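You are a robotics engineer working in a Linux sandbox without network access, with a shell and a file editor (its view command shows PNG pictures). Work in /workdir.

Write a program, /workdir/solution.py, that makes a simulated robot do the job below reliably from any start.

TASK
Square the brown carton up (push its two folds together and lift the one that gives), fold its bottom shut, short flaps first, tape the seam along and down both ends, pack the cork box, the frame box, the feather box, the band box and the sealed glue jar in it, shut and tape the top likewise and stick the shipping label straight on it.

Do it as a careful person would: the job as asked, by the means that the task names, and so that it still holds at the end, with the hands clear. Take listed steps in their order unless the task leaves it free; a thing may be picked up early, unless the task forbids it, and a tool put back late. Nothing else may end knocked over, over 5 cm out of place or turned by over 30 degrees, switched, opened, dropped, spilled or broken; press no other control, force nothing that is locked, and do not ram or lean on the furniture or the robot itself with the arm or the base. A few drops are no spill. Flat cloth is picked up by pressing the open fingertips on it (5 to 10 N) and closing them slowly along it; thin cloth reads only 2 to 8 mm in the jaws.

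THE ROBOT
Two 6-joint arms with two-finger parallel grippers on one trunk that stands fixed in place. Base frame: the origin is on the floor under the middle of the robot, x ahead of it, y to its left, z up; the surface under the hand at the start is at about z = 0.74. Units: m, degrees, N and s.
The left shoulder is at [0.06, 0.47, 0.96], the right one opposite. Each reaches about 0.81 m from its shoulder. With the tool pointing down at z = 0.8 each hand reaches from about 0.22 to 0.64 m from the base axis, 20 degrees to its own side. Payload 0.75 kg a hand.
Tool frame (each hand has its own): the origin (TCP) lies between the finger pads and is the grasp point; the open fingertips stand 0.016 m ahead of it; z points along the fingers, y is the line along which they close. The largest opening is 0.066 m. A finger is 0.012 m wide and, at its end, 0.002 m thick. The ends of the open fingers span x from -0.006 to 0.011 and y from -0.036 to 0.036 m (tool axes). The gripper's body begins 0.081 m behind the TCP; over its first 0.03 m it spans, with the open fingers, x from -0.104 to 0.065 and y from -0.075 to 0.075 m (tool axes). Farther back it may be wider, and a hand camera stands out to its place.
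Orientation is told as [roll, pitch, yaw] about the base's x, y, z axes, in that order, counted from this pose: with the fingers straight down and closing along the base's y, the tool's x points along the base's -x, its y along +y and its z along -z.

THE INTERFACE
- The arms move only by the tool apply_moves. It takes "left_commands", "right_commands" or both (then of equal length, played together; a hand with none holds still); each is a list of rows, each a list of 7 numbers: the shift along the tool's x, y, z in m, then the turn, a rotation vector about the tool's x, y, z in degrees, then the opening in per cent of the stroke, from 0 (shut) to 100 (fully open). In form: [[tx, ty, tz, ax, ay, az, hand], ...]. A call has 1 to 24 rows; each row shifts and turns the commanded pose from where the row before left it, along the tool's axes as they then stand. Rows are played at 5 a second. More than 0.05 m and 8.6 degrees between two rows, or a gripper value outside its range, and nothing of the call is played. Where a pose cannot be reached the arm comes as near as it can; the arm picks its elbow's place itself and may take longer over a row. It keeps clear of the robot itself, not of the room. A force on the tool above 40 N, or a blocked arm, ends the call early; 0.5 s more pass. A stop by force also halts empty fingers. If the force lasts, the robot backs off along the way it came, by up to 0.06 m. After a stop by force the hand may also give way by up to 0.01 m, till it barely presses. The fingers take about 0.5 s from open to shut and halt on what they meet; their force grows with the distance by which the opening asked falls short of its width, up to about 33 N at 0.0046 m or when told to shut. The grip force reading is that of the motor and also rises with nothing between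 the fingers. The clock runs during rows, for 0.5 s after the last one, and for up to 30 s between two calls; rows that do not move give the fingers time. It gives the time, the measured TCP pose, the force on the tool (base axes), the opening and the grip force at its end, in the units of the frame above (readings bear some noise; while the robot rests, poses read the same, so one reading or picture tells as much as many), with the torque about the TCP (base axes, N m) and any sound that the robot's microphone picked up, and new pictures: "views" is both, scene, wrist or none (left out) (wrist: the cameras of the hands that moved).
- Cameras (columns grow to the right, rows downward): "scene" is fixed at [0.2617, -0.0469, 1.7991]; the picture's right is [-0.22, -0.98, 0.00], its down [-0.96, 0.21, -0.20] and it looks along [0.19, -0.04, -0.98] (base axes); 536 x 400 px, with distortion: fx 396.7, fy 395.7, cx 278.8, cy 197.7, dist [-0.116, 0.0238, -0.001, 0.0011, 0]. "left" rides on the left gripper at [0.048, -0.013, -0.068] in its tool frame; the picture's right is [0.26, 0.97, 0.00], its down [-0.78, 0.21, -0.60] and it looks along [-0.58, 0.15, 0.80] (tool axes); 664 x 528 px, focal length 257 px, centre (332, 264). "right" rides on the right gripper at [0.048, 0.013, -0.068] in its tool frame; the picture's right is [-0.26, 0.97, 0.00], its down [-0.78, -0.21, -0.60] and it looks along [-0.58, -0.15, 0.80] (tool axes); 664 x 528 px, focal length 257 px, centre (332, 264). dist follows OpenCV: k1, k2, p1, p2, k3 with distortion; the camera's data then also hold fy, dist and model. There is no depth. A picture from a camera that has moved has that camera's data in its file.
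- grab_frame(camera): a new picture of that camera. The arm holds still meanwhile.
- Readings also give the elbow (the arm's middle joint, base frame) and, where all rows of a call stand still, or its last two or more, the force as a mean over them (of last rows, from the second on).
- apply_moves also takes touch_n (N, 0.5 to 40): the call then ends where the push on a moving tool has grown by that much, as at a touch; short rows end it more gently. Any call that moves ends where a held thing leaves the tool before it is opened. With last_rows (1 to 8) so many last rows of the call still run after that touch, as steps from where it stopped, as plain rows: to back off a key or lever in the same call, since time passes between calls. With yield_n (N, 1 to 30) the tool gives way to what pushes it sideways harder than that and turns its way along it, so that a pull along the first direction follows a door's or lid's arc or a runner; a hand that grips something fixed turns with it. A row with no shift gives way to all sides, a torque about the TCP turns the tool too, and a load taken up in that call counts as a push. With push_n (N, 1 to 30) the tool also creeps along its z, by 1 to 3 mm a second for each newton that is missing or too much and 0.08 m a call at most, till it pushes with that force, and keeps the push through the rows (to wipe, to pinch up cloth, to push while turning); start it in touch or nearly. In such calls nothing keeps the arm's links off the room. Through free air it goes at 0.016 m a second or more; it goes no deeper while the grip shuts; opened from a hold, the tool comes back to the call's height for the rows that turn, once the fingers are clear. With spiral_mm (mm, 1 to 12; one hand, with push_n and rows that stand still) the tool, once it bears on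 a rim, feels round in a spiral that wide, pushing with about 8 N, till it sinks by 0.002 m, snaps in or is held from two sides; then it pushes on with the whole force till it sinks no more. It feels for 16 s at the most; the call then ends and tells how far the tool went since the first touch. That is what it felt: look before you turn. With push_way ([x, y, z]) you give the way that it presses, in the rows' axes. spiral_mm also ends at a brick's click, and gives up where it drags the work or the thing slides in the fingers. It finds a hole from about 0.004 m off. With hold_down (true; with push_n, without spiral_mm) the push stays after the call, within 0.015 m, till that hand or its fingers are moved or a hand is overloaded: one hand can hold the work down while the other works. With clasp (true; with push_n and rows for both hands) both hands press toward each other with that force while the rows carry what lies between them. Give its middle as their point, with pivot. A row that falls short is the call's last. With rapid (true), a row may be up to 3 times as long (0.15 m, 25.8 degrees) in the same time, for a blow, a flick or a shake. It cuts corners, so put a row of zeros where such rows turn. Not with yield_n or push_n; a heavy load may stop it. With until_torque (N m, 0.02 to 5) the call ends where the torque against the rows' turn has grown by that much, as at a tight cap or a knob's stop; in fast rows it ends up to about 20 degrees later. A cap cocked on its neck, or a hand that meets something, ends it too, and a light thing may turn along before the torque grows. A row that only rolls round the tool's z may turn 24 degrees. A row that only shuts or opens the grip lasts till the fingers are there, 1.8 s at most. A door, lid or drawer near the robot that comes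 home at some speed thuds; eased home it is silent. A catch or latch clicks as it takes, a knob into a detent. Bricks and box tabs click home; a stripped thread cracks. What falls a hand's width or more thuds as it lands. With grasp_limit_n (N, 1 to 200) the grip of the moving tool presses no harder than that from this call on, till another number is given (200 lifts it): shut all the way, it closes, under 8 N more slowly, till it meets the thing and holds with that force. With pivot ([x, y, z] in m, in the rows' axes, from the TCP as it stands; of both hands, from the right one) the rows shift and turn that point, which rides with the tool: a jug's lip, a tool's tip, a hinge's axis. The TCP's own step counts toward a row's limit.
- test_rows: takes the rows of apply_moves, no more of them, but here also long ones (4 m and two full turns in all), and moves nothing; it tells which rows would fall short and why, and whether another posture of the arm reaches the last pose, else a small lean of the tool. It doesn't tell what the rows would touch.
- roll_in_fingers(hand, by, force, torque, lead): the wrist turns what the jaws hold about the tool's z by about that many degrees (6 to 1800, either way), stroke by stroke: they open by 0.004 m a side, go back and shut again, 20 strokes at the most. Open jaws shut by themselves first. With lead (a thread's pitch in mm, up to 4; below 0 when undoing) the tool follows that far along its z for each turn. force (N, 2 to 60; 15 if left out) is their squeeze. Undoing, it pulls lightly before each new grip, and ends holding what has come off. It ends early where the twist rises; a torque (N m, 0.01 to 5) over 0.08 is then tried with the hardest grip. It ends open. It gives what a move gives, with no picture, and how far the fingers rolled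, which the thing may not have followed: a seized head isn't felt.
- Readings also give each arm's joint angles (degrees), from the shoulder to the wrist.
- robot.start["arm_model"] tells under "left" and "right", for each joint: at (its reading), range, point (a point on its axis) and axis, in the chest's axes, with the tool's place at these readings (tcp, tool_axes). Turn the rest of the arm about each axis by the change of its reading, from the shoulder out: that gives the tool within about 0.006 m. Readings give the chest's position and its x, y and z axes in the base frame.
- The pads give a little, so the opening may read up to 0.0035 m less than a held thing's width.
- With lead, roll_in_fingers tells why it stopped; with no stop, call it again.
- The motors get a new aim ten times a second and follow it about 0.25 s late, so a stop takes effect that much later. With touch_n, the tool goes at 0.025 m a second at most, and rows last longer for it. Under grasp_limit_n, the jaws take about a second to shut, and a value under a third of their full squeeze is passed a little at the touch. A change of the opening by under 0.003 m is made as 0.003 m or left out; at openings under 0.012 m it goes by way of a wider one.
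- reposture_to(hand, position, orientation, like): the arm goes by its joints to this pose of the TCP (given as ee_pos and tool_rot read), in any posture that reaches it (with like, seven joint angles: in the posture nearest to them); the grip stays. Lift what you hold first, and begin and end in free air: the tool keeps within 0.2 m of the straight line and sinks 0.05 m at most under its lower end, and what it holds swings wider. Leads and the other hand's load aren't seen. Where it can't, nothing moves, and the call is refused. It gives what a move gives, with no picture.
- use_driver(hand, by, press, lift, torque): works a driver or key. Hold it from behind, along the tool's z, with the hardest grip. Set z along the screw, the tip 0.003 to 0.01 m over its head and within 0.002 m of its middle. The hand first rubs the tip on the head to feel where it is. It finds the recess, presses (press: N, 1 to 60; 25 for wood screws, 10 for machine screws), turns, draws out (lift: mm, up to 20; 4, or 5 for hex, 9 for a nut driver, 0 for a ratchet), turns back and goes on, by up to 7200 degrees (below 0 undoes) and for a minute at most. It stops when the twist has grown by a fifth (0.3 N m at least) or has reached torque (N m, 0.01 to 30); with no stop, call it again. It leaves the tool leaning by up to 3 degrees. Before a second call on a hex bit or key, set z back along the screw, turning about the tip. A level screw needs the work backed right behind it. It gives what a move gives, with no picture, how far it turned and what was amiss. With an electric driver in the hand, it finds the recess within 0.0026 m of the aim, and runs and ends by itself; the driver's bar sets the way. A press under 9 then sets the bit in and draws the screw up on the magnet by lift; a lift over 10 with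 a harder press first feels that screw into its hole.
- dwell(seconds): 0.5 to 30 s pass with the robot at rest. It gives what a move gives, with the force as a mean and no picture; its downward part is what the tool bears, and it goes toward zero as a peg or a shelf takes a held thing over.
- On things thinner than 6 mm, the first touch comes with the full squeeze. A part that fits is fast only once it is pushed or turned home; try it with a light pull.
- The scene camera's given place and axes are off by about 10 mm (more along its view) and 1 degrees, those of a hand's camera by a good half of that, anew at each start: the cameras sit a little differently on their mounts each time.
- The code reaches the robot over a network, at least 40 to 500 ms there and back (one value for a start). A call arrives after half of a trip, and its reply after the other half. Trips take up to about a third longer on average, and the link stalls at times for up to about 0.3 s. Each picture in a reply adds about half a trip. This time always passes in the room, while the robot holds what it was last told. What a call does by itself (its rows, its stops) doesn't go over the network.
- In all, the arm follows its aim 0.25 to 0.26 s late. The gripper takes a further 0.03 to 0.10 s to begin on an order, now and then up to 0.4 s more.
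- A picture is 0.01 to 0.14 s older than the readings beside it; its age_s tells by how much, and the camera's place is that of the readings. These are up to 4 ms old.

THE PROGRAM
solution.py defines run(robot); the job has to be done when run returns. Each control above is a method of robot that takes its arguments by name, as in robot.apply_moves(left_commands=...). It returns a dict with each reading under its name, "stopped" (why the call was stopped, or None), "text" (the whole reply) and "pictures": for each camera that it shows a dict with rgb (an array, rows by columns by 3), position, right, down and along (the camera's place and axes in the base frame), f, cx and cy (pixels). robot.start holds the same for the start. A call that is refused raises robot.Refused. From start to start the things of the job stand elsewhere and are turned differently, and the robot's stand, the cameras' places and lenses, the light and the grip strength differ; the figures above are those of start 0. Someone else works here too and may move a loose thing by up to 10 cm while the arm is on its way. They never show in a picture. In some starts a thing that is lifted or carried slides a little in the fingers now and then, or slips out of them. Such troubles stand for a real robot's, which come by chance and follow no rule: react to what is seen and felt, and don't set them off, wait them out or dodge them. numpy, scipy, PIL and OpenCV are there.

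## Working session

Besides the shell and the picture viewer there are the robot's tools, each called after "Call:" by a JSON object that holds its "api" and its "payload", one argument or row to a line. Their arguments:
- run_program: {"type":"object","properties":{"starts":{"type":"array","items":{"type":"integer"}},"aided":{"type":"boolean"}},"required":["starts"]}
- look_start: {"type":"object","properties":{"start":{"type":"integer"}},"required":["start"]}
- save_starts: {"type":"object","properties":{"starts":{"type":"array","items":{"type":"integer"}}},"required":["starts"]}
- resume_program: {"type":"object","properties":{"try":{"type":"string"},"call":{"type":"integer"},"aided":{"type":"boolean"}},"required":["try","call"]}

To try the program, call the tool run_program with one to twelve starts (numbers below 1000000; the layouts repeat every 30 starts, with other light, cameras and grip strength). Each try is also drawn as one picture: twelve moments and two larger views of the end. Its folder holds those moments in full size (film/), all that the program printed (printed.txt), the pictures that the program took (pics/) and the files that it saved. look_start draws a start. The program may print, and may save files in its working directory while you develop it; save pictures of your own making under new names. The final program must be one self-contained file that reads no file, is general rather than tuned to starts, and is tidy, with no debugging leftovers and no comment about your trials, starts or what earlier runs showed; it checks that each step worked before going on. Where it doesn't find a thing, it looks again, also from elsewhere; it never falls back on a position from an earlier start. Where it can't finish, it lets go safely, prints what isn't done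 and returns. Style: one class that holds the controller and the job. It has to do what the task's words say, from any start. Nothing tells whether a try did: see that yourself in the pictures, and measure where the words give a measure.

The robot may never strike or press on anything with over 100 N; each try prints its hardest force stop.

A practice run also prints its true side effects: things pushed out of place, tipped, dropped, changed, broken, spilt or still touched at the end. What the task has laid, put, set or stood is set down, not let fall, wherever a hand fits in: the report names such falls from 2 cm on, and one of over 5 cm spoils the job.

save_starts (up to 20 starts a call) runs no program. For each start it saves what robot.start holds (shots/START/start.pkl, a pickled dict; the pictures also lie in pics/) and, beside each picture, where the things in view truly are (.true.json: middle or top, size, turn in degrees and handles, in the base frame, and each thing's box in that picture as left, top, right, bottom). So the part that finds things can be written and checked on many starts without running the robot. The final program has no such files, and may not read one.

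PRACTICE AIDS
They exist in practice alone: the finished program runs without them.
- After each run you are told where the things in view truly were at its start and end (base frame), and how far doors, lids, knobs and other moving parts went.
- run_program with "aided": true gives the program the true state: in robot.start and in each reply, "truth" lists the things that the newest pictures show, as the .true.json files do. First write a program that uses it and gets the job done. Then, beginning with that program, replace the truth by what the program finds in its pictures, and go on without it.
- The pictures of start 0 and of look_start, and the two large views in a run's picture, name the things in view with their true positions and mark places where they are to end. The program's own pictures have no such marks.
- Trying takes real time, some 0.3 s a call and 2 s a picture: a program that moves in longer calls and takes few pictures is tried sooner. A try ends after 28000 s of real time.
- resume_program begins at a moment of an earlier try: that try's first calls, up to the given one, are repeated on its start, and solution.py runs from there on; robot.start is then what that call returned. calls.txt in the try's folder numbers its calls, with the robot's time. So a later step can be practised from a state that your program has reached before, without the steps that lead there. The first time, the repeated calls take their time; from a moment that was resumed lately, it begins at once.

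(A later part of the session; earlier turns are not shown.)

```bash
cd /workdir && cat src/60_goods.py src/76_pack.py src/90_run.py; sed -n 72,95p src/dev.py
```

```text
    # ------------------------------------------------------------------ carrying things

    def pick(self, hand, name, grasp, width, limit=14):
        """Takes a thing up with the tool at `grasp` in its frame; False if it is no longer where it was."""
        self.move(hand, raised(self.place[name] @ grasp, 0.07), STROKE)
        if self.see(name, (hand, 'scene')) > 0.015:
            return False
        self.go(hand, raised(self.place[name] @ grasp, 0.04), 0.008)
        self.trim(hand)
        if self.see(name, (hand,)) > 0.015:
            return False
        self.go(hand, raised(self.place[name] @ grasp, 0.033), 0.004)
        self.go(hand, self.place[name] @ grasp, 0.006)
        self.grip(hand, 0, grasp_limit_n=limit)
        if abs(self.gap(hand) + 0.001 - width) > 0.005:
            self.grip(hand, STROKE, grasp_limit_n=200)
            self.go_by(hand, 0.07 * Z)
            return False
        self.held[hand] = name, np.linalg.inv(grasp)
        if name != GUN:
            self.go_by(hand, 0.06 * Z, 0.01)
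        return True

    def check_grip(self, hand, *cameras):
        """Sees how a thing has slid between the pads; tells whether it was seen there."""
        name, grip = self.held[hand]
        views = self.look(*cameras or [hand])
        if self.has_lost(hand):
            raise RuntimeError(f'the {name} slipped out of the fingers')
        tool, share = self.tool(hand), 0.0
        slide, droops, slips = (0.004, (0, -6, -12, 6), GUN_SLIPS) if name == GUN else (0.01, (0,), (0,))
        for k, slip in enumerate(slips):
            for droop in droops if k == 0 or share < 0.55 else ():
                found = self.fit(name, views, tool @ turn(Y, droop) @ grip @ shift(slip),
                                 (slide, 0.0005, slide, 0.5, 10, 0.5), tool)
                if found[0] > share + 0.03 * bool(k):
                    share, pose, _ = found
        if share > 0.4:
            self.held[hand] = name, np.linalg.solve(tool, pose)
        self.trace('grip %.2f %s' % (share, (between(grip, self.held[hand][1]) * np.repeat([1e3, 1], 3)).round()), name)
        return share > 0.4

    def holding_at(self, hand, pose):
        """The tool pose that brings the held thing to a pose."""
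        return pose @ np.linalg.inv(self.held[hand][1])

    def let_go(self, hand, opening=STROKE):
        name = self.held[hand][0]
        self.place[name] = self.pose_of(name)
        del self.held[hand]
        self.grip(hand, opening, grasp_limit_n=200)

    def put(self, hand, pose):
        """Sets the held thing down on the table."""
        name = self.held[hand][0]
        self.move(hand, self.holding_at(hand, raised(pose, 0.06)))
        self.check_grip(hand, 'scene', hand)
        self.go(hand, self.holding_at(hand, raised(pose, 0.018)), 0.01)
        self.trim(hand)
        self.go(hand, self.holding_at(hand, pose), 0.005)
        self.let_go(hand)
        self.place[name] = pose
        self.go_by(hand, 0.07 * Z, 0.015)
        self.see(name, (hand, 'scene'))

    def plan_carry(self, hand, name, poses, costs):
        """The cheapest way for a hand to bring one of the goods to one of the poses.

        Gives the cost, the tool's pose on the thing before and after the fingers square it, its width and the pose.
        """
        size, options = self.size[name], []
        yaws = range(0, 360, 20) if name == JAR else range(0, 360, 90 if size[0] < 0.061 else 180)
        for yaw, slope, (lean, twist) in itertools.product(yaws, (90, 80, 70, 60, 50, 42),
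                                                           ((0, 0), (13, 0), (-13, 0), (0, 18), (0, -18))):
            width = size[0] if yaw % 180 == 90 else size[1]
            if not (lean or twist) or width < 0.056 and name != JAR:
                tip = (0.008 + 0.0004 * abs(lean) - size[2] / 2) * Z + 0.01 * cos(slope) * heading(yaw)
                grasp = tip_at(tip, pointing(yaw, slope))
                options.append((0.05 * abs(80 - slope) + 3 * (width > 0.058) + 80 * width * bool(lean or twist),
                                turn(heading(yaw), lean) @ turn(Z, twist) @ grasp, grasp, width))
        margins = np.minimum(self.margins(hand, self.place[name] @ [option[1] for option in options], [name]), 9)
        ranked = [(cost - min(margin, 8 * margin - 28), *rest)
                  for margin, (cost, *rest) in zip(margins, options) if margin > -1]
        best = (np.inf, None, None, None, None)
        for cost, taking, grasp, width in sorted(ranked, key=first)[:4] if len(poses) else ():
            paths = np.stack([raised(poses @ grasp, height) for height in np.linspace(0, 0.07, 4)], 1)
            k, margin = self.choose(hand, paths, costs, STROKE, [name], enough=9)
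            if margin > 2:
                best = min(best, (cost + costs[k] - margin, taking, grasp, width, poses[k]), key=first)
        return best

    def free_places(self, name, spot, keep_out=(), within=1.0):
        """The poses in which one of the goods could stand on the table, and what each costs."""
        cells = GRID[::4, ::4].reshape(-1, 3)
        cells = cells[(norm(cells[:, :2] - spot) < within) & (cells[:, 0] < 0.62)]
        rest = (self.table + self.size[name][2] / 2) * Z
        boxes = np.array([*self.obstacles([name]), *keep_out, self.place[LABEL] @ block(0.01 * X, (0.19, 0.15, 0.2)),
                          self.place[GUN] @ block((-0.2, 0.0315, 0), (0.3, 0.115, 0.2))])
        poses, costs = [], []
        for yaw in range(0, 360, 30):
            points = cells[:, None] + rest + wireframe(turn(Z, yaw) @ self.body(name))
            room = distance(points, boxes).min((1, 2))
            inside = (points[..., 0].min(1) > self.edges[0]) & (points[..., 1].max(1) < self.edges[1])
            for cell, spare in zip(cells[inside & (room > 0.008)], room[inside & (room > 0.008)]):
                poses.append(shift(cell + rest) @ turn(Z, yaw))
                costs.append(40 * norm(cell[:2] - spot) + 150 * max(cell[0] - 0.54, 0) - 250 * min(spare, 0.03))
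        return np.reshape(poses, (-1, 4, 4)), np.array(costs)

    def ferry(self, name, spot, keep_out, onward=None):
        """Moves one of the goods to the free place nearest to a spot; tells whether there was a way.

        With `onward` grasps, it has to be a place from which the right hand can take it with one of them.
        """
        for _ in range(4):
            poses, costs = self.free_places(name, spot, keep_out, 1 if onward is None else 0.16)
            if onward is not None:
                suited = self.margins(RIGHT, poses[:, None] @ onward[::len(onward) // 2], [name, LEFT]).max(1) > 9
                poses, costs = poses[suited], costs[suited]
            plans = {hand: self.plan_carry(hand, name, poses, costs) for hand in HANDS}
            hand = min(plans, key=lambda hand: plans[hand][0])
            _, taking, grasp, width, pose = plans[hand]
            if grasp is None:
                return False
            self.park(OTHER[hand])
            if self.pick(hand, name, taking, width):
                self.held[hand] = name, np.linalg.inv(grasp)
                self.put(hand, pose)
                return True
        raise RuntimeError(f'the {name} cannot be picked up')

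    def put_aside(self, hand):
        """Sets one of the goods down on the nearest free place."""
        name = self.held[hand][0]
        poses, costs = self.free_places(name, self.place[name][:2, 3])
        paths = np.stack([self.holding_at(hand, raised(poses, height)) for height in (0, 0.03, 0.06)], 1)
        self.put(hand, poses[self.choose(hand, paths, costs, STROKE, enough=12)[0]])

    def in_the_way(self, boxes, room=0.0):
        return [name for name in GOODS if name not in self.packed
                and distance(wireframe(self.place[name] @ self.body(name)), np.array(boxes)).min() < room]

    def hand_room(self, pose, opening):
        """Boxes round those parts of a hand that come low enough to meet the goods."""
        spheres = hand_spheres(opening)
        return [block(centre, [2 * radius + 0.02] * 3) for centre, radius
                in zip(apply(pose, spheres[:, :3]), spheres[:, 3]) if centre[2] - radius < self.table + 0.05]

    def make_room(self, boxes):
        """Moves the goods that stand in the boxes aside."""
        for _ in range(8):
            self.park(*HANDS)
            self.review()
            names = sorted(self.in_the_way(boxes), key=lambda name: -self.place[name][1, 3])
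            if not any(self.ferry(name, vec(0.38, 0.16), boxes) for name in names):
                break
        if self.in_the_way(boxes, -0.02):
            raise RuntimeError('there is no room to work on the table')


    # ------------------------------------------------------------------ turning over and packing

    def clasping(self, pose, pitch, gap=0.0):
        """Both hands at the carton's ends."""
        return {hand: pose @ tip_at((-side * (END + gap), 0.038, -0.025),
                                    axes(side * X, side * vec(0, -1, -0.3)) @ turn(Y, pitch))
                for hand, side in SIDE.items()}

    def clasp(self, way, pitch, push):
        """Both hands clasp the upturned carton by its ends and lead it through poses."""
        def carry(poses, force):
            self.play(self.clasping(np.array(poses), pitch),
                      {hand: side * force * poses[-1][:3, 0] for hand, side in SIDE.items()})

        for hand, pose in self.clasping(self.place[CARTON], pitch, 0.03).items():
            self.move(hand, pose, 0.053, -SIDE[hand])
        if self.see(CARTON) > 0.015:
            return
        start = self.place[CARTON]
        self.go_both(self.clasping(start, pitch, 0.012))
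        self.trim(*HANDS)
        self.go_both(self.clasping(start, pitch), 0.003)
        carry([start] * 5, push)
        carry(line(raised(start, 0.006), way[0], 0.006, 2), push)
        self.trace('clasp')
        carry(way, push)
        carry([way[-1]] * 5, 0)
        self.place[CARTON] = way[-1]
        self.go_both(self.clasping(way[-1], pitch, 0.03), 0.006)
        self.see(CARTON)

    def tipped(self, spot, angle, lift=0.0):
        return raised(spot @ self.resting(turn(X, 180 - angle)), lift)

    def plan_tipping(self):
        """A spot where the hands can tip the carton clear of the gun and the feeder, and the room that they take."""
        plans = []
        for x, y, yaw in itertools.product((0.03, 0.01, -0.01), np.arange(-0.06, 0.07, 0.02), (0, -8, 8)):
            spot = shift((*(WORK_SPOT + (x, y)), 0)) @ turn(Z, yaw - 72)
            holds = [self.clasping(self.tipped(spot, angle), 0, gap)
                     for angle, gap in itertools.product((0, 45, 90), (0, 0.03))]
            margin = min(self.choose(hand, [[hold[hand] for hold in holds]], 0, 0.053, (CARTON, *HANDS, *GOODS),
                                     -side, 10)[1] for hand, side in SIDE.items())
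            room = [box for hold in holds for pose in hold.values() for box in self.hand_room(pose, 0.053)]
            room += [*self.work_room(), *self.tipped(spot, 90) @ self.body(CARTON)]
            cost = 50 * np.hypot(x - 0.03, y) + 0.2 * abs(yaw) + 3 * len(self.in_the_way(room))
            plans.append((cost - margin, spot, room))
        return min(plans, key=first)[1:]

    def tip_over(self):
        """Lays the upturned carton on its side, after turning it to where the hands can grip its ends squarely."""
        spot, room = self.plan_tipping()
        if self.in_the_way(room):
            self.make_room(room)
        if norm(between(self.place[CARTON], self.tipped(spot, 0))[3:]) > 6:
            self.clasp([self.tipped(spot, 0, lift) for lift in (0.006, 0.003, 0)], 30, 16)
        else:
            self.clasp([*(self.tipped(spot, angle, min(0.006 + angle / 1000, 0.015)) for angle in range(0, 91, 3)),
                        *(self.tipped(spot, 90, lift) for lift in (0.011, 0.007, 0.003, 0))], 0, 18)

    def turn_over(self):
        """Turns the carton the right way up in two quarter turns, and spreads its long flaps."""
        if self.bends[1] > 45:
            self.place[CARTON] = self.place[CARTON] @ turn(Y, 180)
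            self.bends = np.repeat([180 - self.bends[0], 0, 90], [1, 4, 4])
        self.park(*HANDS)
        self.review()
        for _ in range(6):
            if self.place[CARTON][2, 2] < -0.5:
                self.tip_over()
        if self.place[CARTON][2, 2] < -0.5:
            raise RuntimeError('the carton does not tip over')
        self.park(LEFT)
        pose, states = raised(self.standing(), 0.015), np.linspace((90, 0), (90, -58), 8)
        grasps = {RIGHT: self.stand_up(0, states), LEFT: self.flap_grasp(LEFT, 0.04, pose, states)}
        self.take_flap(LEFT, grasps[LEFT], HANGING)
        self.spread_flaps(pose, grasps, -58)
        self.set_down(self.standing(PACKING_SPOT, PACKING_YAW), grasps[RIGHT])
        if self.bends[[1, 3]].max() > -22:
            raise RuntimeError('the long flaps do not stay spread')

    def slot(self, name, height=0.0):
        """The pose of one of the goods at a height over its place in the carton; it leans so that the hand fits in."""
        x, y, layer, yaw = SLOTS[name]
        x *= np.interp(height, (0.05, 0.09), (1, 0.3))
        floor = BOARD / 2 - SHORT_HINGE + layer + self.size[name][2] / 2
        return self.place[CARTON] @ shift((x, y, floor + height)) @ turn(Y, -170 * x) @ turn(Z, yaw)

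    def packing_grasps(self, name):
        """The grasp with which the right hand gets one of the goods to its place, for each of its like sides."""
        _, y, _, yaw = SLOTS[name]
        azimuth = 90 * np.sign(y) - yaw

        def grasp(slope, depth, beyond):
            return tip_at((self.size[name][2] / 2 - depth) * Z + beyond * heading(azimuth), pointing(azimuth, slope))

        options = itertools.product((76, 72, 68, 64), (0.019, 0.016, 0.013), (0.002,) if name == JAR else (0.003, 0.009))
        hold = self.best(RIGHT, options, lambda *hold: [self.slot(name, up) @ grasp(*hold) for up in (0, 0.02, 0.05, 0.18)],
                         lambda slope, depth, beyond: 200 * (beyond - 2 * depth), skip=[name], opening=0.06, enough=7)
        return turn(Z, np.arange(0, 360, 20 if name == JAR else 180)) @ grasp(*hold)

    def stow(self, name):
        """Sets the held thing down in the carton."""
        self.move(RIGHT, self.holding_at(RIGHT, self.slot(name, 0.18)))
        self.see(CARTON, ('scene', RIGHT), STANDING)
        self.go(RIGHT, self.holding_at(RIGHT, self.slot(name, 0.17)))
        self.go(RIGHT, self.holding_at(RIGHT, self.slot(name, 0.09)), 0.015)
        self.check_grip(RIGHT)
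        self.trim(RIGHT)
        way = [self.holding_at(RIGHT, self.slot(name, height)) for height in np.linspace(0.09, 0, 19)]
        self.play({RIGHT: way})
        self.trace('down', name)
        if self.lag(RIGHT)[2] < 0.012:
            self.let_go(RIGHT, self.gap(RIGHT) + 0.009)
        self.play({RIGHT: way[::-1]})
        share = self.fit(name, self.look('scene', RIGHT), self.slot(name), INSIDE)[0]
        self.trace('fit %.2f' % share, name)
        self.go_by(RIGHT, 0.1 * Z)
        if self.holds(name) or share < 0.25:
            raise RuntimeError(f'the {name} has not got to its place in the carton')

    def in_carton(self, name):
        return (np.abs(between(self.place[CARTON], self.place[name])[:2]) < (LENGTH / 2, WIDTH / 2)).all()

    def pack(self, name):
        """Packs one of the goods; one that the right hand cannot take as it lies is brought nearer first."""
        width = self.size[name][0 if SLOTS[name][3] == 0 else 1]
        for _ in range(7):
            if self.in_carton(name):
                return self.packed.append(name)
            self.shift_carton(PACKING_SPOT, PACKING_YAW, 0.03)
            self.review()
            grasps = self.packing_grasps(name)
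            margins = self.margins(RIGHT, self.place[name] @ grasps, [name, LEFT])
            if margins.max() < 3:
                if not any(self.ferry(name, vec(0.36, 0.02), [], onward) for onward in (grasps, None)):
                    break
                continue
            self.park(LEFT)
            if self.pick(RIGHT, name, grasps[margins.argmax()], width):
                self.held[RIGHT] = name, np.linalg.inv(grasps[0])
                self.stow(name)
        raise RuntimeError(f'the {name} cannot be taken to the carton')

    # ------------------------------------------------------------------ the job

    def release_carton(self, hand):
        """Lowers the carton to the table, unless the other hand still has it, and lets go of its flap."""
        pose = self.pose_of(CARTON)
        if not self.clamped(OTHER[hand]):
            self.go_by(hand, self.resting(pose)[:3, 3] - pose[:3, 3], 0.005)
            self.place[CARTON] = self.resting(pose)
        self.leave_flap(hand)

    def clear_hand(self, hand):
        """Sets down what a hand holds and takes it off the work."""
        if self.has_lost(hand):
            del self.held[hand]
            self.grip(hand, 0.03, grasp_limit_n=200)
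        elif self.clamped(hand) and self.held.get(hand, (CARTON,))[0] == CARTON:
            self.release_carton(hand)
        self.withdraw(hand)
        name = self.held.get(hand, (None,))[0]
        if name == GUN:
            self.put_gun_back()
        elif name in GOODS:
            self.put_aside(hand)
        self.park(hand)

    def let_go_safely(self):
        """Clears both hands, an empty one first, however often that is interrupted."""
        waiting = sorted(HANDS, key=self.held.__contains__)
        for hand in waiting * 3:
            if hand in waiting:
                try:
                    self.forget_aims()
                    self.clear_hand(hand)
                    waiting.remove(hand)
                except (RuntimeError, self.robot.Refused) as trouble:
                    print(f'While clearing the {hand} hand: {trouble}.')

    def take_stock(self):
        """Finds out how a mishap has left the carton and the loose things."""
        self.see(CARTON, ('scene',), STANDING if self.upright() else LYING)
        self.review()
        if self.upright() and self.bends[[1, 3]].min() < 40:
            self.see_long_flaps()

    def attempt(self, step, tries=4):
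        """Does a step; after a mishap the hands let go, the table is looked over and the step is taken up again."""
        for left in reversed(range(tries)):
            try:
                return step()
            except (RuntimeError, self.robot.Refused) as trouble:
                print(f'Mishap: {trouble}.')
                self.trace('MISHAP')
                self.let_go_safely()
                if not left:
                    raise
                if CARTON in self.place:
                    self.take_stock()

    def steps(self):
        return [('find the things', self.survey), ('open the carton', self.open_carton),
                ('square the carton up', self.square_walls), ('fold the short bottom flaps', self.fold_short_flaps),
                ('shut and tape the bottom', self.seal), ('turn the carton over', self.turn_over),
                *((f'pack the {name}', functools.partial(self.pack, name)) for name in SLOTS),
                ('fold the short top flaps', self.fold_short_flaps), ('shut and tape the top', self.seal),
                ('lay the label on', self.lay_label), ('rub the label down', self.rub_label)]

    def run(self):
        steps = self.steps()
        for k, (_, step) in enumerate(steps):
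            try:
                self.attempt(step)
            except (RuntimeError, self.robot.Refused) as trouble:
                print(f'Gave up, because {trouble}. Not done: {", ".join(what for what, _ in steps[k:])}.')
                return
        print('The carton is packed, taped and labelled.')


def run(robot):
    CartonPacker(robot).run()
    def survey(s):
        super().survey(); T = {k: t for v in s.views for k, t in v['truth'].items()}
        if T:
            s.sh = np.mean([s.place[n][:3, 3] - T[TRUE.get(n, n)]['centre'] for n in (*GOODS, LABEL)], 0); s.robot.T = T
            print('  sh', F(s.sh, 1e3), 'edges', s.edges, *[n[:3] + ' ' + s.err(n) for n in s.place if n != FEEDER])


def run(robot):
    spy = Spy(robot); spy.P = P = Dev(spy); k0 = 0
    if globals().get('STATE'):
        k0, spy.n, st = pickle.loads(zlib.decompress(STATE)); P.__dict__.update(pickle.loads(st))
    try:
        if 'main' in globals(): k0 = k = main(P) or 99
        for k, (what, step) in list(enumerate(P.steps()))[k0:]:
            P.marks[k] = (k, spy.n, P.state())
            if k >= globals().get('STOP', 99): break
            print('STEP', k, what, 'call', spy.n, time.strftime('%X'), 'cpu %d' % time.process_time(), 'pics', len(P.views)); P.attempt(step) if globals().get('RETRY') else step()
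        else: P.marks[k + 1] = (k + 1, spy.n, P.state()); print('ALL DONE', spy.n)
    except Exception as e:
        print('ERR', spy.n, repr(e)[:200], [f'{f.name}:{f.lineno}' for f in traceback.extract_tb(e.__traceback__)][1:])
    print('END', time.strftime('%X'), 'cpu %d' % time.process_time(), 'pics', len(P.views), 'MB', resource.getrusage(0).ru_maxrss >> 10, 'gripN', max(h[1].get('right_gripper_force', 0) for h in spy.hist)); pickle.dump(P.marks, open('marks.pkl', 'wb')); pickle.dump((P.views, P.fits, spy.hist), open('log.pkl', 'wb')); print(' ' * 2500)
```

```bash
cd /workdir && cat src/50_vision.py src/70_setup.py
```

```text
    # ------------------------------------------------------------------ seeing

    def look(self, *cameras):
        """New views from cameras, taken with the arms at rest."""
        hands = [hand for hand in HANDS if hand in cameras]
        if hands:
            self.play({hand: [self.goal(hand)] for hand in hands}, views='both' if 'scene' in cameras else 'wrist')
        pictures = (self.reply if hands else self.robot.grab_frame(camera='scene'))['pictures']
        views = []
        for camera in cameras:
            shot = pictures[camera]
            told = axes(vec(*shot['along']), vec(*shot['down']), shot['position'])
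            views.append(self.situate({
                'camera': camera, 'rgb': np.asarray(shot['rgb'], np.uint8), 'lens': vec(*shot.get('dist', [0] * 5)),
                'matrix': np.array([[shot['f'], 0, shot['cx'] - 0.5],
                                    [0, shot.get('fy', shot['f']), shot['cy'] - 0.5], [0, 0, 1]]),
                'told': told if camera == 'scene' else np.linalg.solve(self.read_pose(camera), told),
                'read': {hand: self.joints(hand) - self.offset[hand] for hand in HANDS},
                'gaps': {hand: self.gap(hand) for hand in HANDS}}))
        return views

    def camera_pose(self, view):
        camera = view['camera']
        pose = view['told'] @ self.mount[camera]
        if camera == 'scene':
            return pose
        return self.base[camera] @ forward(camera, view['read'][camera] + self.offset[camera])[0] @ pose

    def situate(self, view):
        """Adds the camera's true pose, its colour balance and the arms' places to a view."""
        arms = [arm_spheres(hand, (view['read'][hand] + self.offset[hand])[None], hand_spheres(view['gaps'][hand]))
                for hand in HANDS]
        centres, radii = np.vstack([arm[0][0] for arm in arms]), 1.3 * np.hstack([arm[1] for arm in arms]) + 0.006
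        pose = self.camera_pose(view)
        outside = norm(centres - pose[:3, 3]) > radii + 0.01
        return {**view, 'pose': pose, 'gains': self.gains[view['camera']], 'arms': (centres[outside], radii[outside])}

    def aim_camera(self, hand, target, azimuth, slope=55, away=0.28):
        """Brings a hand's camera to where it sees a point clear of the fingers, looking about that way."""
        sight = vec(-0.15, 0.05 * SIDE[hand], 1)
        poses, costs = [], []
        for swing, rise, stretch, roll in itertools.product((0, 25, -25, 50, -50, 80, -80), (0, 12, -12, -24),
                                                            (1, 1.3, 1.7), range(-90, 91, 30)):
            pose = shift(target) @ pointing(azimuth + swing, slope + rise, roll) @ shift(-away * stretch * Z)
            poses.append([pose @ np.linalg.inv(axes(sight, Y, (0.048, -0.012 * SIDE[hand], -0.068)))])
            costs.append(0.1 * abs(swing) + 0.2 * abs(rise) + 12 * (stretch - 1) + 0.02 * abs(roll))
        self.move(hand, poses[self.choose(hand, poses, np.array(costs), enough=30)[0]][0], STROKE)

    def calibrate(self):
        """Finds the joints' offsets and the cameras' true places from many views of the table."""
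        self.park(*HANDS)
        views = self.look('scene')
        for hand in HANDS:
            room, postures = self.gauge(hand), []
            while len(postures) < 13:
                point = self.random.uniform((0.28, -0.1, 0.94), (0.55, 0.45, 1.1)) * (1, SIDE[hand], 1)
                target = self.random.uniform((0.45, -0.2, 0.76), (0.7, 0.15, 0.76))
                roll = self.random.uniform(-30, 30) + 14 * (len(postures) - 6)
                q = self.posture(hand, axes(target - point, Y, point) @ turn(Z, roll) @ turn(Y, 25), 1)
                if self.leeway(hand, q) > 14 and room(q[None]).min() > 0.05:
                    postures.append(q)
            for q in postures:
                self.travel(hand, q)
                views += self.look(hand)
            self.park(hand)
        points = self.adjust(views)
        for camera in self.gains:
            pixels = np.vstack([view['rgb'][tinted(view, 'table') > 0.5] for view in views if view['camera'] == camera])
            self.gains[camera] = TABLE_GREEN / pixels.mean(0)
        return [self.situate({key: view[key] for key in view if key != 'table'}) for view in views], points

    def adjust(self, views):
        """Fits the arms' and cameras' errors to the features that the views share; gives the features' places."""
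        seen_in, track, rays = feature_tracks(views)
        arm = np.r_[1, 1, 1, 2, 2, 3, [0.005] * 3, [0.6] * 3, [0.003] * 3, 0.4, 0.4, 0]
        spread = np.r_[arm, arm, 0.01, 0.01, 0.02, 1, 1, 1]

        def solve(x, weights):
            errors = x * spread
            for hand, (offset, mount, base) in zip(HANDS, errors[:36].reshape(2, 3, 6)):
                self.offset[hand], self.mount[hand] = offset, motion(mount)
                self.base[hand] = shift(shoulder(hand)) @ motion(base) @ shift(-shoulder(hand))
            self.mount['scene'] = motion(errors[36:])
            return triangulate(np.array([self.camera_pose(view) for view in views])[seen_in], track, rays, weights)

        x, weights = np.zeros(len(spread)), np.ones(len(track))
        for tolerance in 0.004 * vec(30, 20, 10, 6, 4, 3, 2, 1.5, 1, 1, 1, 1):
            for _ in range(4):
                _, miss, depth = solve(x, weights)
                trust = 1 / (1 + (norm(miss) / tolerance) ** 2)
                weights = (trust / np.maximum(depth, 0.1)) ** 2
            scale, miss = trust[:, None] / (1.5 * tolerance), solve(x, weights)[1]
            slopes = np.array([((solve(x + 0.01 * e, weights)[1] - miss) * scale).ravel() * 100 for e in np.eye(len(x))])
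            x -= np.linalg.solve(slopes @ slopes.T + np.eye(len(x)), slopes @ (miss * scale).ravel() + x)
        points, miss, _ = solve(x, weights)
        if np.median(norm(miss)) > 0.003:
            raise RuntimeError('the views do not agree on where the cameras are')
        return points[np.bincount(track, norm(miss) < 0.003) >= 4]

    def fit(self, name, views, pose, spread, frame=None, reaches=(0.03, 0.02, 0.012, 0.006, 0.004, 0.003)):
        """Fits a thing's outline to views; gives the share of it that is confirmed, its pose and its bends.

        `spread` tells how far each of these may be off: shift and turn in `frame`, then the carton's bends.
        """
        spread = np.pad(np.asarray(spread, float), (0, 15 - len(spread)))
        free = np.flatnonzero(spread)
        frame = shift(pose[:3, 3]) if frame is None else frame
        inner, others = np.linalg.solve(frame, pose), self.obstacles([name])

        def model(x):
            step = np.zeros(15)
            step[free] = x * spread[free]
            moved, bends = frame @ motion(step) @ inner, self.bends + step[6:]
            return {colour: moved @ boxes for colour, boxes in self.parts(name, bends).items()}, moved, bends

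        x, share = np.zeros(len(free)), 0.0
        samples = {colour: edge_points(boxes, 0.009 if name in (CARTON, GUN) else 0.005)
                   for colour, boxes in self.parts(name).items() if colour}
        for reach in reaches:
            parts, nudged = model(x)[0], [model(x + 0.001 * e)[0] for e in np.eye(len(x))]
            normal, pull, confirmed, total = np.eye(len(x)), -x, 0, 8
            for colour, (index, places, _) in samples.items():
                screens = np.concatenate([others, *(boxes for key, boxes in parts.items() if key != colour)])
                moved = np.array([on_boxes(other[colour], index, places) for other in nudged])
                for view in views:
                    chosen, pixels, normals = outline(view, parts[colour], samples[colour], screens)
                    if len(chosen) < 4:
                        continue
                    size = norm(moved[0, chosen] - view['pose'][:3, 3]).mean() / view['matrix'][0, 0]
                    span = int(np.clip(reach / size, 3, 40))
                    miss, clarity = nearest_edges(view, colour, pixels, normals, span)
                    slopes = ((project(view, moved[:, chosen]) - pixels) * normals).sum(-1) * 1000
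                    weights = np.where(clarity > 0.2, clarity, 0) / (1 + (3 * miss / span) ** 2) ** 2 * 2 / span
                    normal, pull = normal + (slopes * weights) @ slopes.T, pull + slopes @ (weights * miss)
                    confirmed += ((clarity > 0.2) & (np.abs(miss) < max(1.3, 0.002 / size))).sum()
                    total += len(chosen)
            x, share = x + np.linalg.solve(normal, pull), confirmed / total
        return (share, *model(x)[1:])

    def search(self, name, views, stance, yaws, spread):
        """The best fit of a thing anywhere on the table; `stance` is its pose over the origin before any yaw."""
        parts, scores = self.parts(name), np.zeros((len(yaws), *GRID.shape[:2]))
        for colour in filter(None, parts):
            votes = top_view(views, colour, (stance @ parts[colour])[:, 2, 3].mean(), np.array(self.fixtures))
            for score, yaw in zip(scores, yaws):
                inside = footprint(turn(Z, yaw) @ stance @ parts[colour])
                ring = cv2.dilate(inside, np.ones((7, 7))) - inside
                score += cv2.filter2D(votes, -1, inside / inside.sum() - ring / ring.sum(), borderType=0)
        best = (0.0, None, None)
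        for _ in range(6):
            k, i, j = np.unravel_index(scores.argmax(), scores.shape)
            scores[max(k - 2, 0):k + 3, norm(GRID - GRID[i, j]) < 0.04] = 0
            scores[:, norm(GRID - GRID[i, j]) < 0.04] *= 0.7
            best = max(best, self.fit(name, views, shift(GRID[i, j]) @ turn(Z, yaws[k]) @ stance, spread), key=first)
            if best[0] > 0.7:
                break
        return best

    def resting(self, attitude):
        """The carton's pose when it rests on the table over the origin."""
        corners = [apply(box, CORNERS) for box in attitude @ self.body(CARTON)]
        return raised(attitude, self.table - np.min(corners, (0, 1))[2])

    def stances(self, name):
        """The ways in which a thing may rest on the table, each with the yaws that tell its poses apart."""
        if name == CARTON and name in self.place:
            others = ((0, np.arange(40, 220, 10)), (90, np.arange(-180, 180, 10)), (180, np.arange(-150, 30, 10)))
            return [(shift(self.place[name][:3, 3] * (-1, -1, 0)) @ self.place[name], np.arange(-60, 61, 10)),
                    *((self.resting(turn(X, angle)), yaws) for angle, yaws in others
                      if self.bends[0] > 20 and not self.packed and abs(cos(angle) - self.place[name][2, 2]) > 0.03
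                      and (angle < 180 or self.bends[5] > 45))]
        rest = shift((self.table + RESTING[name]) * Z)
        if name == CARTON:
            return [(rest @ turn(X, 90), np.arange(-170, 0, 10))]
        return [(rest, np.arange(-180, 180, 10) if name == GUN else np.arange(-90, 90, 180 if name == JAR else 10))]

    def find(self, name, views, spread=ON_TABLE):
        """Brings a thing's place up to date from views, wherever it now is; tells whether it was seen."""
        found = self.fit(name, views, self.place[name], spread) if name in self.place else (0.0,)
        for k, (stance, yaws) in enumerate(self.stances(name)):
            if found[0] < (0.4 if k else 0.6):
                found = max(found, self.search(name, views, stance, yaws, spread), key=first)
        if found[0] >= 0.5:
            _, self.place[name], self.bends = found
            if name == LABEL:
                self.place[FEEDER] = self.place[LABEL]
        return found[0] >= 0.5

    def see(self, name, cameras=('scene', *HANDS), spread=ON_TABLE):
        """Looks at a thing, if need be from elsewhere; tells how far it is from where it was thought to be."""
        before = self.place.get(name, np.eye(4))
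        if self.find(name, self.look(*cameras), spread):
            step = between(before, self.place[name])
            return norm(step[:3]) + 0.001 * norm(step[3:]) * (name != JAR)
        free = [hand for hand in HANDS if not (self.force[hand].any() or self.clamped(hand))]
        self.stand_back(*free)
        views = self.look('scene')
        for hand, target in itertools.product(free, (vec(0.42, 0, 0), vec(0.48, 0.28, 0))):
            self.aim_camera(hand, target * (1, SIDE[hand], 1) + self.table * Z, -45 * SIDE[hand], away=0.35)
            views += self.look(hand)
            self.park(hand)
        if not self.find(name, views, spread):
            raise RuntimeError(f'the {name} is not to be seen')
        return np.inf

    def review(self):
        """Checks from above that the loose things are still where they were."""
        views = self.look('scene')
        for name in (GUN, LABEL, *GOODS):
            if name not in self.packed and not self.holds(name):
                points = wireframe(self.place[name] @ self.body(name))
                if in_sight(views[0], points, self.obstacles([name])).mean() > 0.7:
                    if self.fit(name, views, self.place[name], np.multiply(ON_TABLE, 0.001), reaches=(0.008,))[0] < 0.35:
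                        self.find(name, views)

    def survey(self):
        """Calibrates, then finds the table and everything on it."""
        views, points = self.calibrate()
        self.unknown = []
        names = (CARTON, LABEL, GUN, *GOODS)
        missing = [name for name in names if not self.find(name, views, (0.03, 0.03, 0.01, 0, 0, 15))]
        if len(missing) == len(names):
            raise RuntimeError('nothing is to be seen on the table')
        self.table = np.percentile([self.place[n][2, 3] - RESTING[n] for n in names if n not in missing], 70)
        for name in self.place:
            self.place[name][2, 3] = self.table + RESTING.get(name, RESTING[LABEL])
        green = top_view(views, 'table', self.table, self.obstacles()) > 0.5
        self.edges = vec(GRID[green.sum(1) > 30, 0, 0].min(), GRID[0, green.sum(0) > 20, 1].max())
        self.fence_off(points[(np.abs(points - (0.78, -0.1, self.table + 0.19)) < (0.22, 0.5, 0.1)).all(1)])
        for name in missing:
            self.see(name)
        self.fixtures.append(block((0.5, self.place[GUN][1, 3] - 0.36, self.table), (0.6, 0.4, 0.16)))

    def fence_off(self, points):
        """Makes an obstacle of the board that stands behind the work, from the features on it."""
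        if len(points) < 15:
            return
        terms = np.c_[np.ones(len(points)), points[:, 1:]]
        plane = vec(np.median(points[:, 0]), 0, 0)
        for tolerance in np.geomspace(0.06, 0.01, 12):
            trust = 1 / (1 + ((terms @ plane - points[:, 0]) / tolerance) ** 2)
            plane = np.linalg.lstsq(terms * trust[:, None], points[:, 0] * trust, rcond=None)[0]
        right, left = np.percentile(points[trust > 0.5, 1], (2, 98)) + (-0.08, 0.03)
        middle = vec(0, (right + left) / 2, self.table + 0.13)
        middle[0] = plane @ (1, *middle[1:])
        self.fixtures.append(axes(vec(1, *-plane[1:]), Y, middle) @ block(0.05 * Z, (0.32, left - right, 0.1)))

    # ------------------------------------------------------------------ squaring the carton up

    def pin_pose(self, flat, hold, height=0.0, inward=0.0):
        """The left hand's shut fingertips on the strip of the lower layer that the upper one leaves bare."""
        spot = apply(flat, (-0.055, 0, SHORT_HINGE + FLAP - inward))
        spot[2] = self.table + BOARD + height
        return tip_at(spot, turn(Z, bearing(-flat[:3, 2])) @ pointing(*hold), vec(0.005, -0.002, 0))

    def lift_pose(self, flat, hold, angle, radius=0.14):
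        """The right hand's lower fingertip under the fold that gives, with the walls opened by an angle."""
        along, (slope, swing, side) = flat[:3, 0], hold
        hinge = apply(flat, (0.03, 0, 0.085)) * (1, 1, 0) + (self.table + BOARD) * Z
        spot = hinge + radius * (cos(angle) * along + sin(angle) * Z) + 0.005 * (sin(angle) * along - cos(angle) * Z)
        attitude = pointing(bearing(-along) + swing, max(35, slope - 0.8 * angle), 90 * side)
        return tip_at(spot, attitude, -side * STROKE / 2 * Y)

    def cramped(self, flats):
        """By how much the flat carton lacks room, on its way through poses or when it opens in the last one."""
        gaps = [distance(wireframe(self.place[name] @ self.body(name)), np.array(flats) @ SHEET).min() * weight
                for name, weight in ((GUN, 0.5), (FEEDER, 2), (LABEL, 0.5))]
        overhang = self.edges[0] - 0.01 - apply(flats[-1], (0, 0, LONG_HINGE + FLAP))[0]
        return np.maximum([overhang, *np.negative(gaps)], 0).sum()

    def plan_squaring(self):
        """A place for the flat carton where both hands can open it, the next stop on the way and the room needed."""
        here, plans = self.place[CARTON], []
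        staying = [wireframe(self.place[name] @ self.body(name)) for name in GOODS
                   if name not in self.in_the_way(self.work_room())]
        for x, y, yaw in itertools.product(np.arange(0.43, 0.52, 0.01), np.arange(-0.22, -0.05, 0.02),
                                           range(-125, -79, 5)):
            flat = shift((x, y, here[2, 3])) @ turn(Z, yaw) @ shift(WIDTH / 2 * X) @ turn(X, 90)
            hold = next((hold for hold in PIN_HOLDS if self.pin_margin(flat, hold) > 7), None)
            step, part = between(here, flat), line(here, flat, 1, 30)[0]
            for stop in (part, shift(flat[:3, 3] - part[:3, 3]) @ part) if hold else ():
                way = [*line(here, stop, count=3), *line(stop, flat, count=3)]
                room = np.array([*way @ SHEET, *self.hand_room(self.pin_pose(flat, hold), 0)])
                moved = sum(distance(points, room).min() < 0.003 for points in staying)
                cost = 60 * norm(step[:3]) + 0.1 * norm(step[3:]) + 5 * moved
                plans.append((cost + 500 * self.cramped(way) + 1000 * self.cramped([flat]), flat, stop, room))
        for _, flat, stop, room in sorted(plans, key=first):
            if self.squaring_grips(flat, list(GOODS))[0] > 6:
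                return flat, stop, room
        raise RuntimeError('there is no place to open the carton')

    def pin_margin(self, flat, hold):
        """How well the left hand reaches the strip, with the lower aim of its push clear of the robot's stand."""
        q, spheres = self.posture(LEFT, self.pin_pose(flat, hold), 1), hand_spheres(0)
        aim = raised(forward(LEFT, q - self.offset[LEFT])[0], -0.035)
        return min(self.leeway(LEFT, q), 1000 * (distance(apply(aim, spheres[:, :3]), STAND)[:, 0] - spheres[:, 3]).min() + 3)

    def squaring_grips(self, flat, skip=()):
        """The margin with which the hands can open the carton where it lies, and how each is best held."""
        skip = (CARTON, *HANDS, *skip)
        pin = max(PIN_HOLDS, key=lambda hold: min(self.pin_margin(flat, hold), 7))
        _, left = self.choose(LEFT, [[self.pin_pose(flat, pin, 0, inward) for inward in (-0.005, 0.008)]], 0, 0, skip)
        holds = list(itertools.product((50, 60, 70), (0, -15, 15), (1, -1)))
        lifts = [[self.lift_pose(flat, hold, *stage) for stage in ((4, 0.165), (25, 0.18), (50, 0.165), (110, 0.165))]
                 for hold in holds]
        j, right = self.choose(RIGHT, lifts, 0.1 * np.abs(holds).sum(1), STROKE, skip, enough=10)
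        return min(left, right, self.pin_margin(flat, pin)), pin, holds[j]

    def slide_flat(self, target):
        """Slides the flat carton toward a pose under the right hand's fingertips; small circles let it turn."""
        def hold(pose, azimuth):
            return tip_at(apply(pose, (-0.01, 0.005, 0)), pointing(bearing(pose[:3, 0]) + azimuth, 86))

        azimuth, = self.best(RIGHT, zip(range(0, 360, 30)),
                             lambda azimuth: [hold(self.place[CARTON], azimuth), hold(target, azimuth)],
                             lambda azimuth: 0.02 * abs(azimuth - 120), opening=STROKE)
        self.move(RIGHT, raised(hold(self.place[CARTON], azimuth), 0.05), STROKE)
        if self.see(CARTON, ('scene', RIGHT)) > 0.02:
            return
        twist = wrap(bearing(target[:3, 0]) - bearing(self.place[CARTON][:3, 0]))
        start, end = hold(self.place[CARTON], azimuth), hold(target, azimuth + np.clip(0.6 * twist, -12, 12))
        self.touch(RIGHT, start, -Z)
        self.press(RIGHT, -10 * Z)
        circles = round(abs(twist) / 8)
        path = line(start, end, count=max(16 * circles, len(line(start, end, 0.006))))
        angles = np.linspace(0, 360 * circles, len(path) + 1)[1:]
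        path = np.array([shift(0.008 * min(1, angle / 120, (angles[-1] - angle) / 120) * heading(angle)) @ pose
                         for angle, pose in zip(angles, path)])
        self.play({RIGHT: path}, {RIGHT: 5 * unit(np.diff(path[:, :3, 3], axis=0, prepend=[start[:3, 3]])) - 10 * Z})
        self.press(RIGHT, 0 * Z)
        self.go_by(RIGHT, 0.06 * Z)
        self.place[CARTON] = target
        self.see(CARTON, ('scene', RIGHT))

    def touch(self, hand, target, way):
        """Brings a hand up to a surface, the last part slowly and along `way`."""
        self.go(hand, shift(-0.016 * way) @ target, 0.015)
        self.trim(hand)
        self.go(hand, target, 0.004)

    def open_carton(self):
        """Pushes the right fold toward the left one and lifts it, while the left hand holds the lower layer."""
        self.see(CARTON, ('scene',))
        heights = itertools.cycle((0.003, 0.0045, 0.0015))
        for _ in range(15):
            if self.bends[0] > 25:
                return
            target, stop, room = self.plan_squaring()
            self.make_room([*room, *self.work_room()])
            here = self.place[CARTON]
            if (norm(between(here, target)[:3]) > 0.03 or self.squaring_grips(here)[0] < 3
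                    or self.cramped([here]) > self.cramped([target]) + 0.012):
                self.slide_flat(stop)
            else:
                self.lift_fold(next(heights))
        raise RuntimeError('the carton does not open')

    def opened(self, flat, angle):
        """Notes that the walls have opened by an angle over a front wall that has stayed put."""
        self.place[CARTON] = flat @ shift(WIDTH / 2 * (heading(angle) - heading(2)))
        self.bends[0] = angle

    def lift_fold(self, height):
        """One try at opening the flat carton, with the left fingers coming in at a height."""
        _, pin, hold = self.squaring_grips(self.place[CARTON])
        self.move(RIGHT, raised(self.lift_pose(self.place[CARTON], hold, 4, 0.165), 0.06), STROKE)
        self.move(LEFT, self.pin_pose(self.place[CARTON], pin, 0.065, -0.006), 0)
        if self.see(CARTON) > 0.01:
            return False
        flat = self.place[CARTON]
        self.touch(LEFT, self.pin_pose(flat, pin, height + 0.003, -0.008), -Z)
        self.go(LEFT, self.pin_pose(flat, pin, height + 0.002, -0.006), 0.001)
        self.trim(LEFT)
        self.go(LEFT, self.pin_pose(flat, pin, height, 0.002), 0.002)
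        self.trace('in')
        self.go(LEFT, self.pin_pose(flat, pin, 0, 0.008), 0.0008, force=-16 * Z)
        self.see(CARTON)
        flat = self.place[CARTON]
        self.touch(RIGHT, self.lift_pose(flat, hold, 2, 0.158), -Z)
        self.trace('z%.1f' % (1e3 * (apply(self.tool(RIGHT), (.004, -hold[2] * .035, .016))[2] - self.table)))
        self.go(RIGHT, self.lift_pose(flat, hold, 2.3), 0.003)
        self.trace('z%.1f' % (1e3 * (apply(self.tool(RIGHT), (.004, -hold[2] * .035, .016))[2] - self.table)))
        self.play({RIGHT: [self.lift_pose(flat, hold, angle) for angle in np.arange(3, 46, 2)]})
        self.opened(flat, 42)
        share = self.fit(CARTON, self.look('scene', LEFT), self.place[CARTON], (0.01, 0.01, 0, 0, 0, 4, 0.3))[0]
        self.trace('lift %.2f' % share)
        if share < 0.7:
            self.press(LEFT, 0 * Z)
            self.go(LEFT, self.pin_pose(flat, pin, 0.005, -0.008), 0.004)
            self.play({RIGHT: [self.lift_pose(flat, hold, angle) for angle in np.arange(43, 3, -2.5)]})
            self.go(RIGHT, self.lift_pose(flat, hold, 4, 0.17), 0.01)
            self.opened(flat, 2)
        else:
            arc = [self.lift_pose(flat, hold, angle, 0.148 - angle / 4000) for angle in np.arange(48, 106, 3)]
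            self.play({RIGHT: arc})
            self.wait(10)
            self.trace('top')
            self.play({RIGHT: arc[::-1]})
            self.go(RIGHT, self.lift_pose(flat, hold, 25, 0.19), 0.01)
            self.press(LEFT, 0 * Z)
            self.go_by(LEFT, 0.012 * Z, 0.004)
            self.opened(flat, 54)
        self.go(LEFT, self.pin_pose(flat, pin, 0.065, -0.008), 0.015)
        self.go(LEFT, self.pin_pose(flat, pin, 0.1, -0.03), 0.015)
        self.park(LEFT)
        self.see(CARTON, ('scene', RIGHT), LYING)

    def work_room(self):
        """The space in which the carton is stood up, shut and turned over, and the space that it then walls off."""
        return [shift((*WORK_SPOT, self.table)) @ box for box in (
            turn(Z, WORK_YAW) @ block((0, 0, 0), (0.33, 0.22, 0.2)), block((0.02, -0.02, 0), (0.28, 0.29, 0.2)),
            block((0.25, -0.07, 0), (0.2, 0.34, 0.2)))]
```

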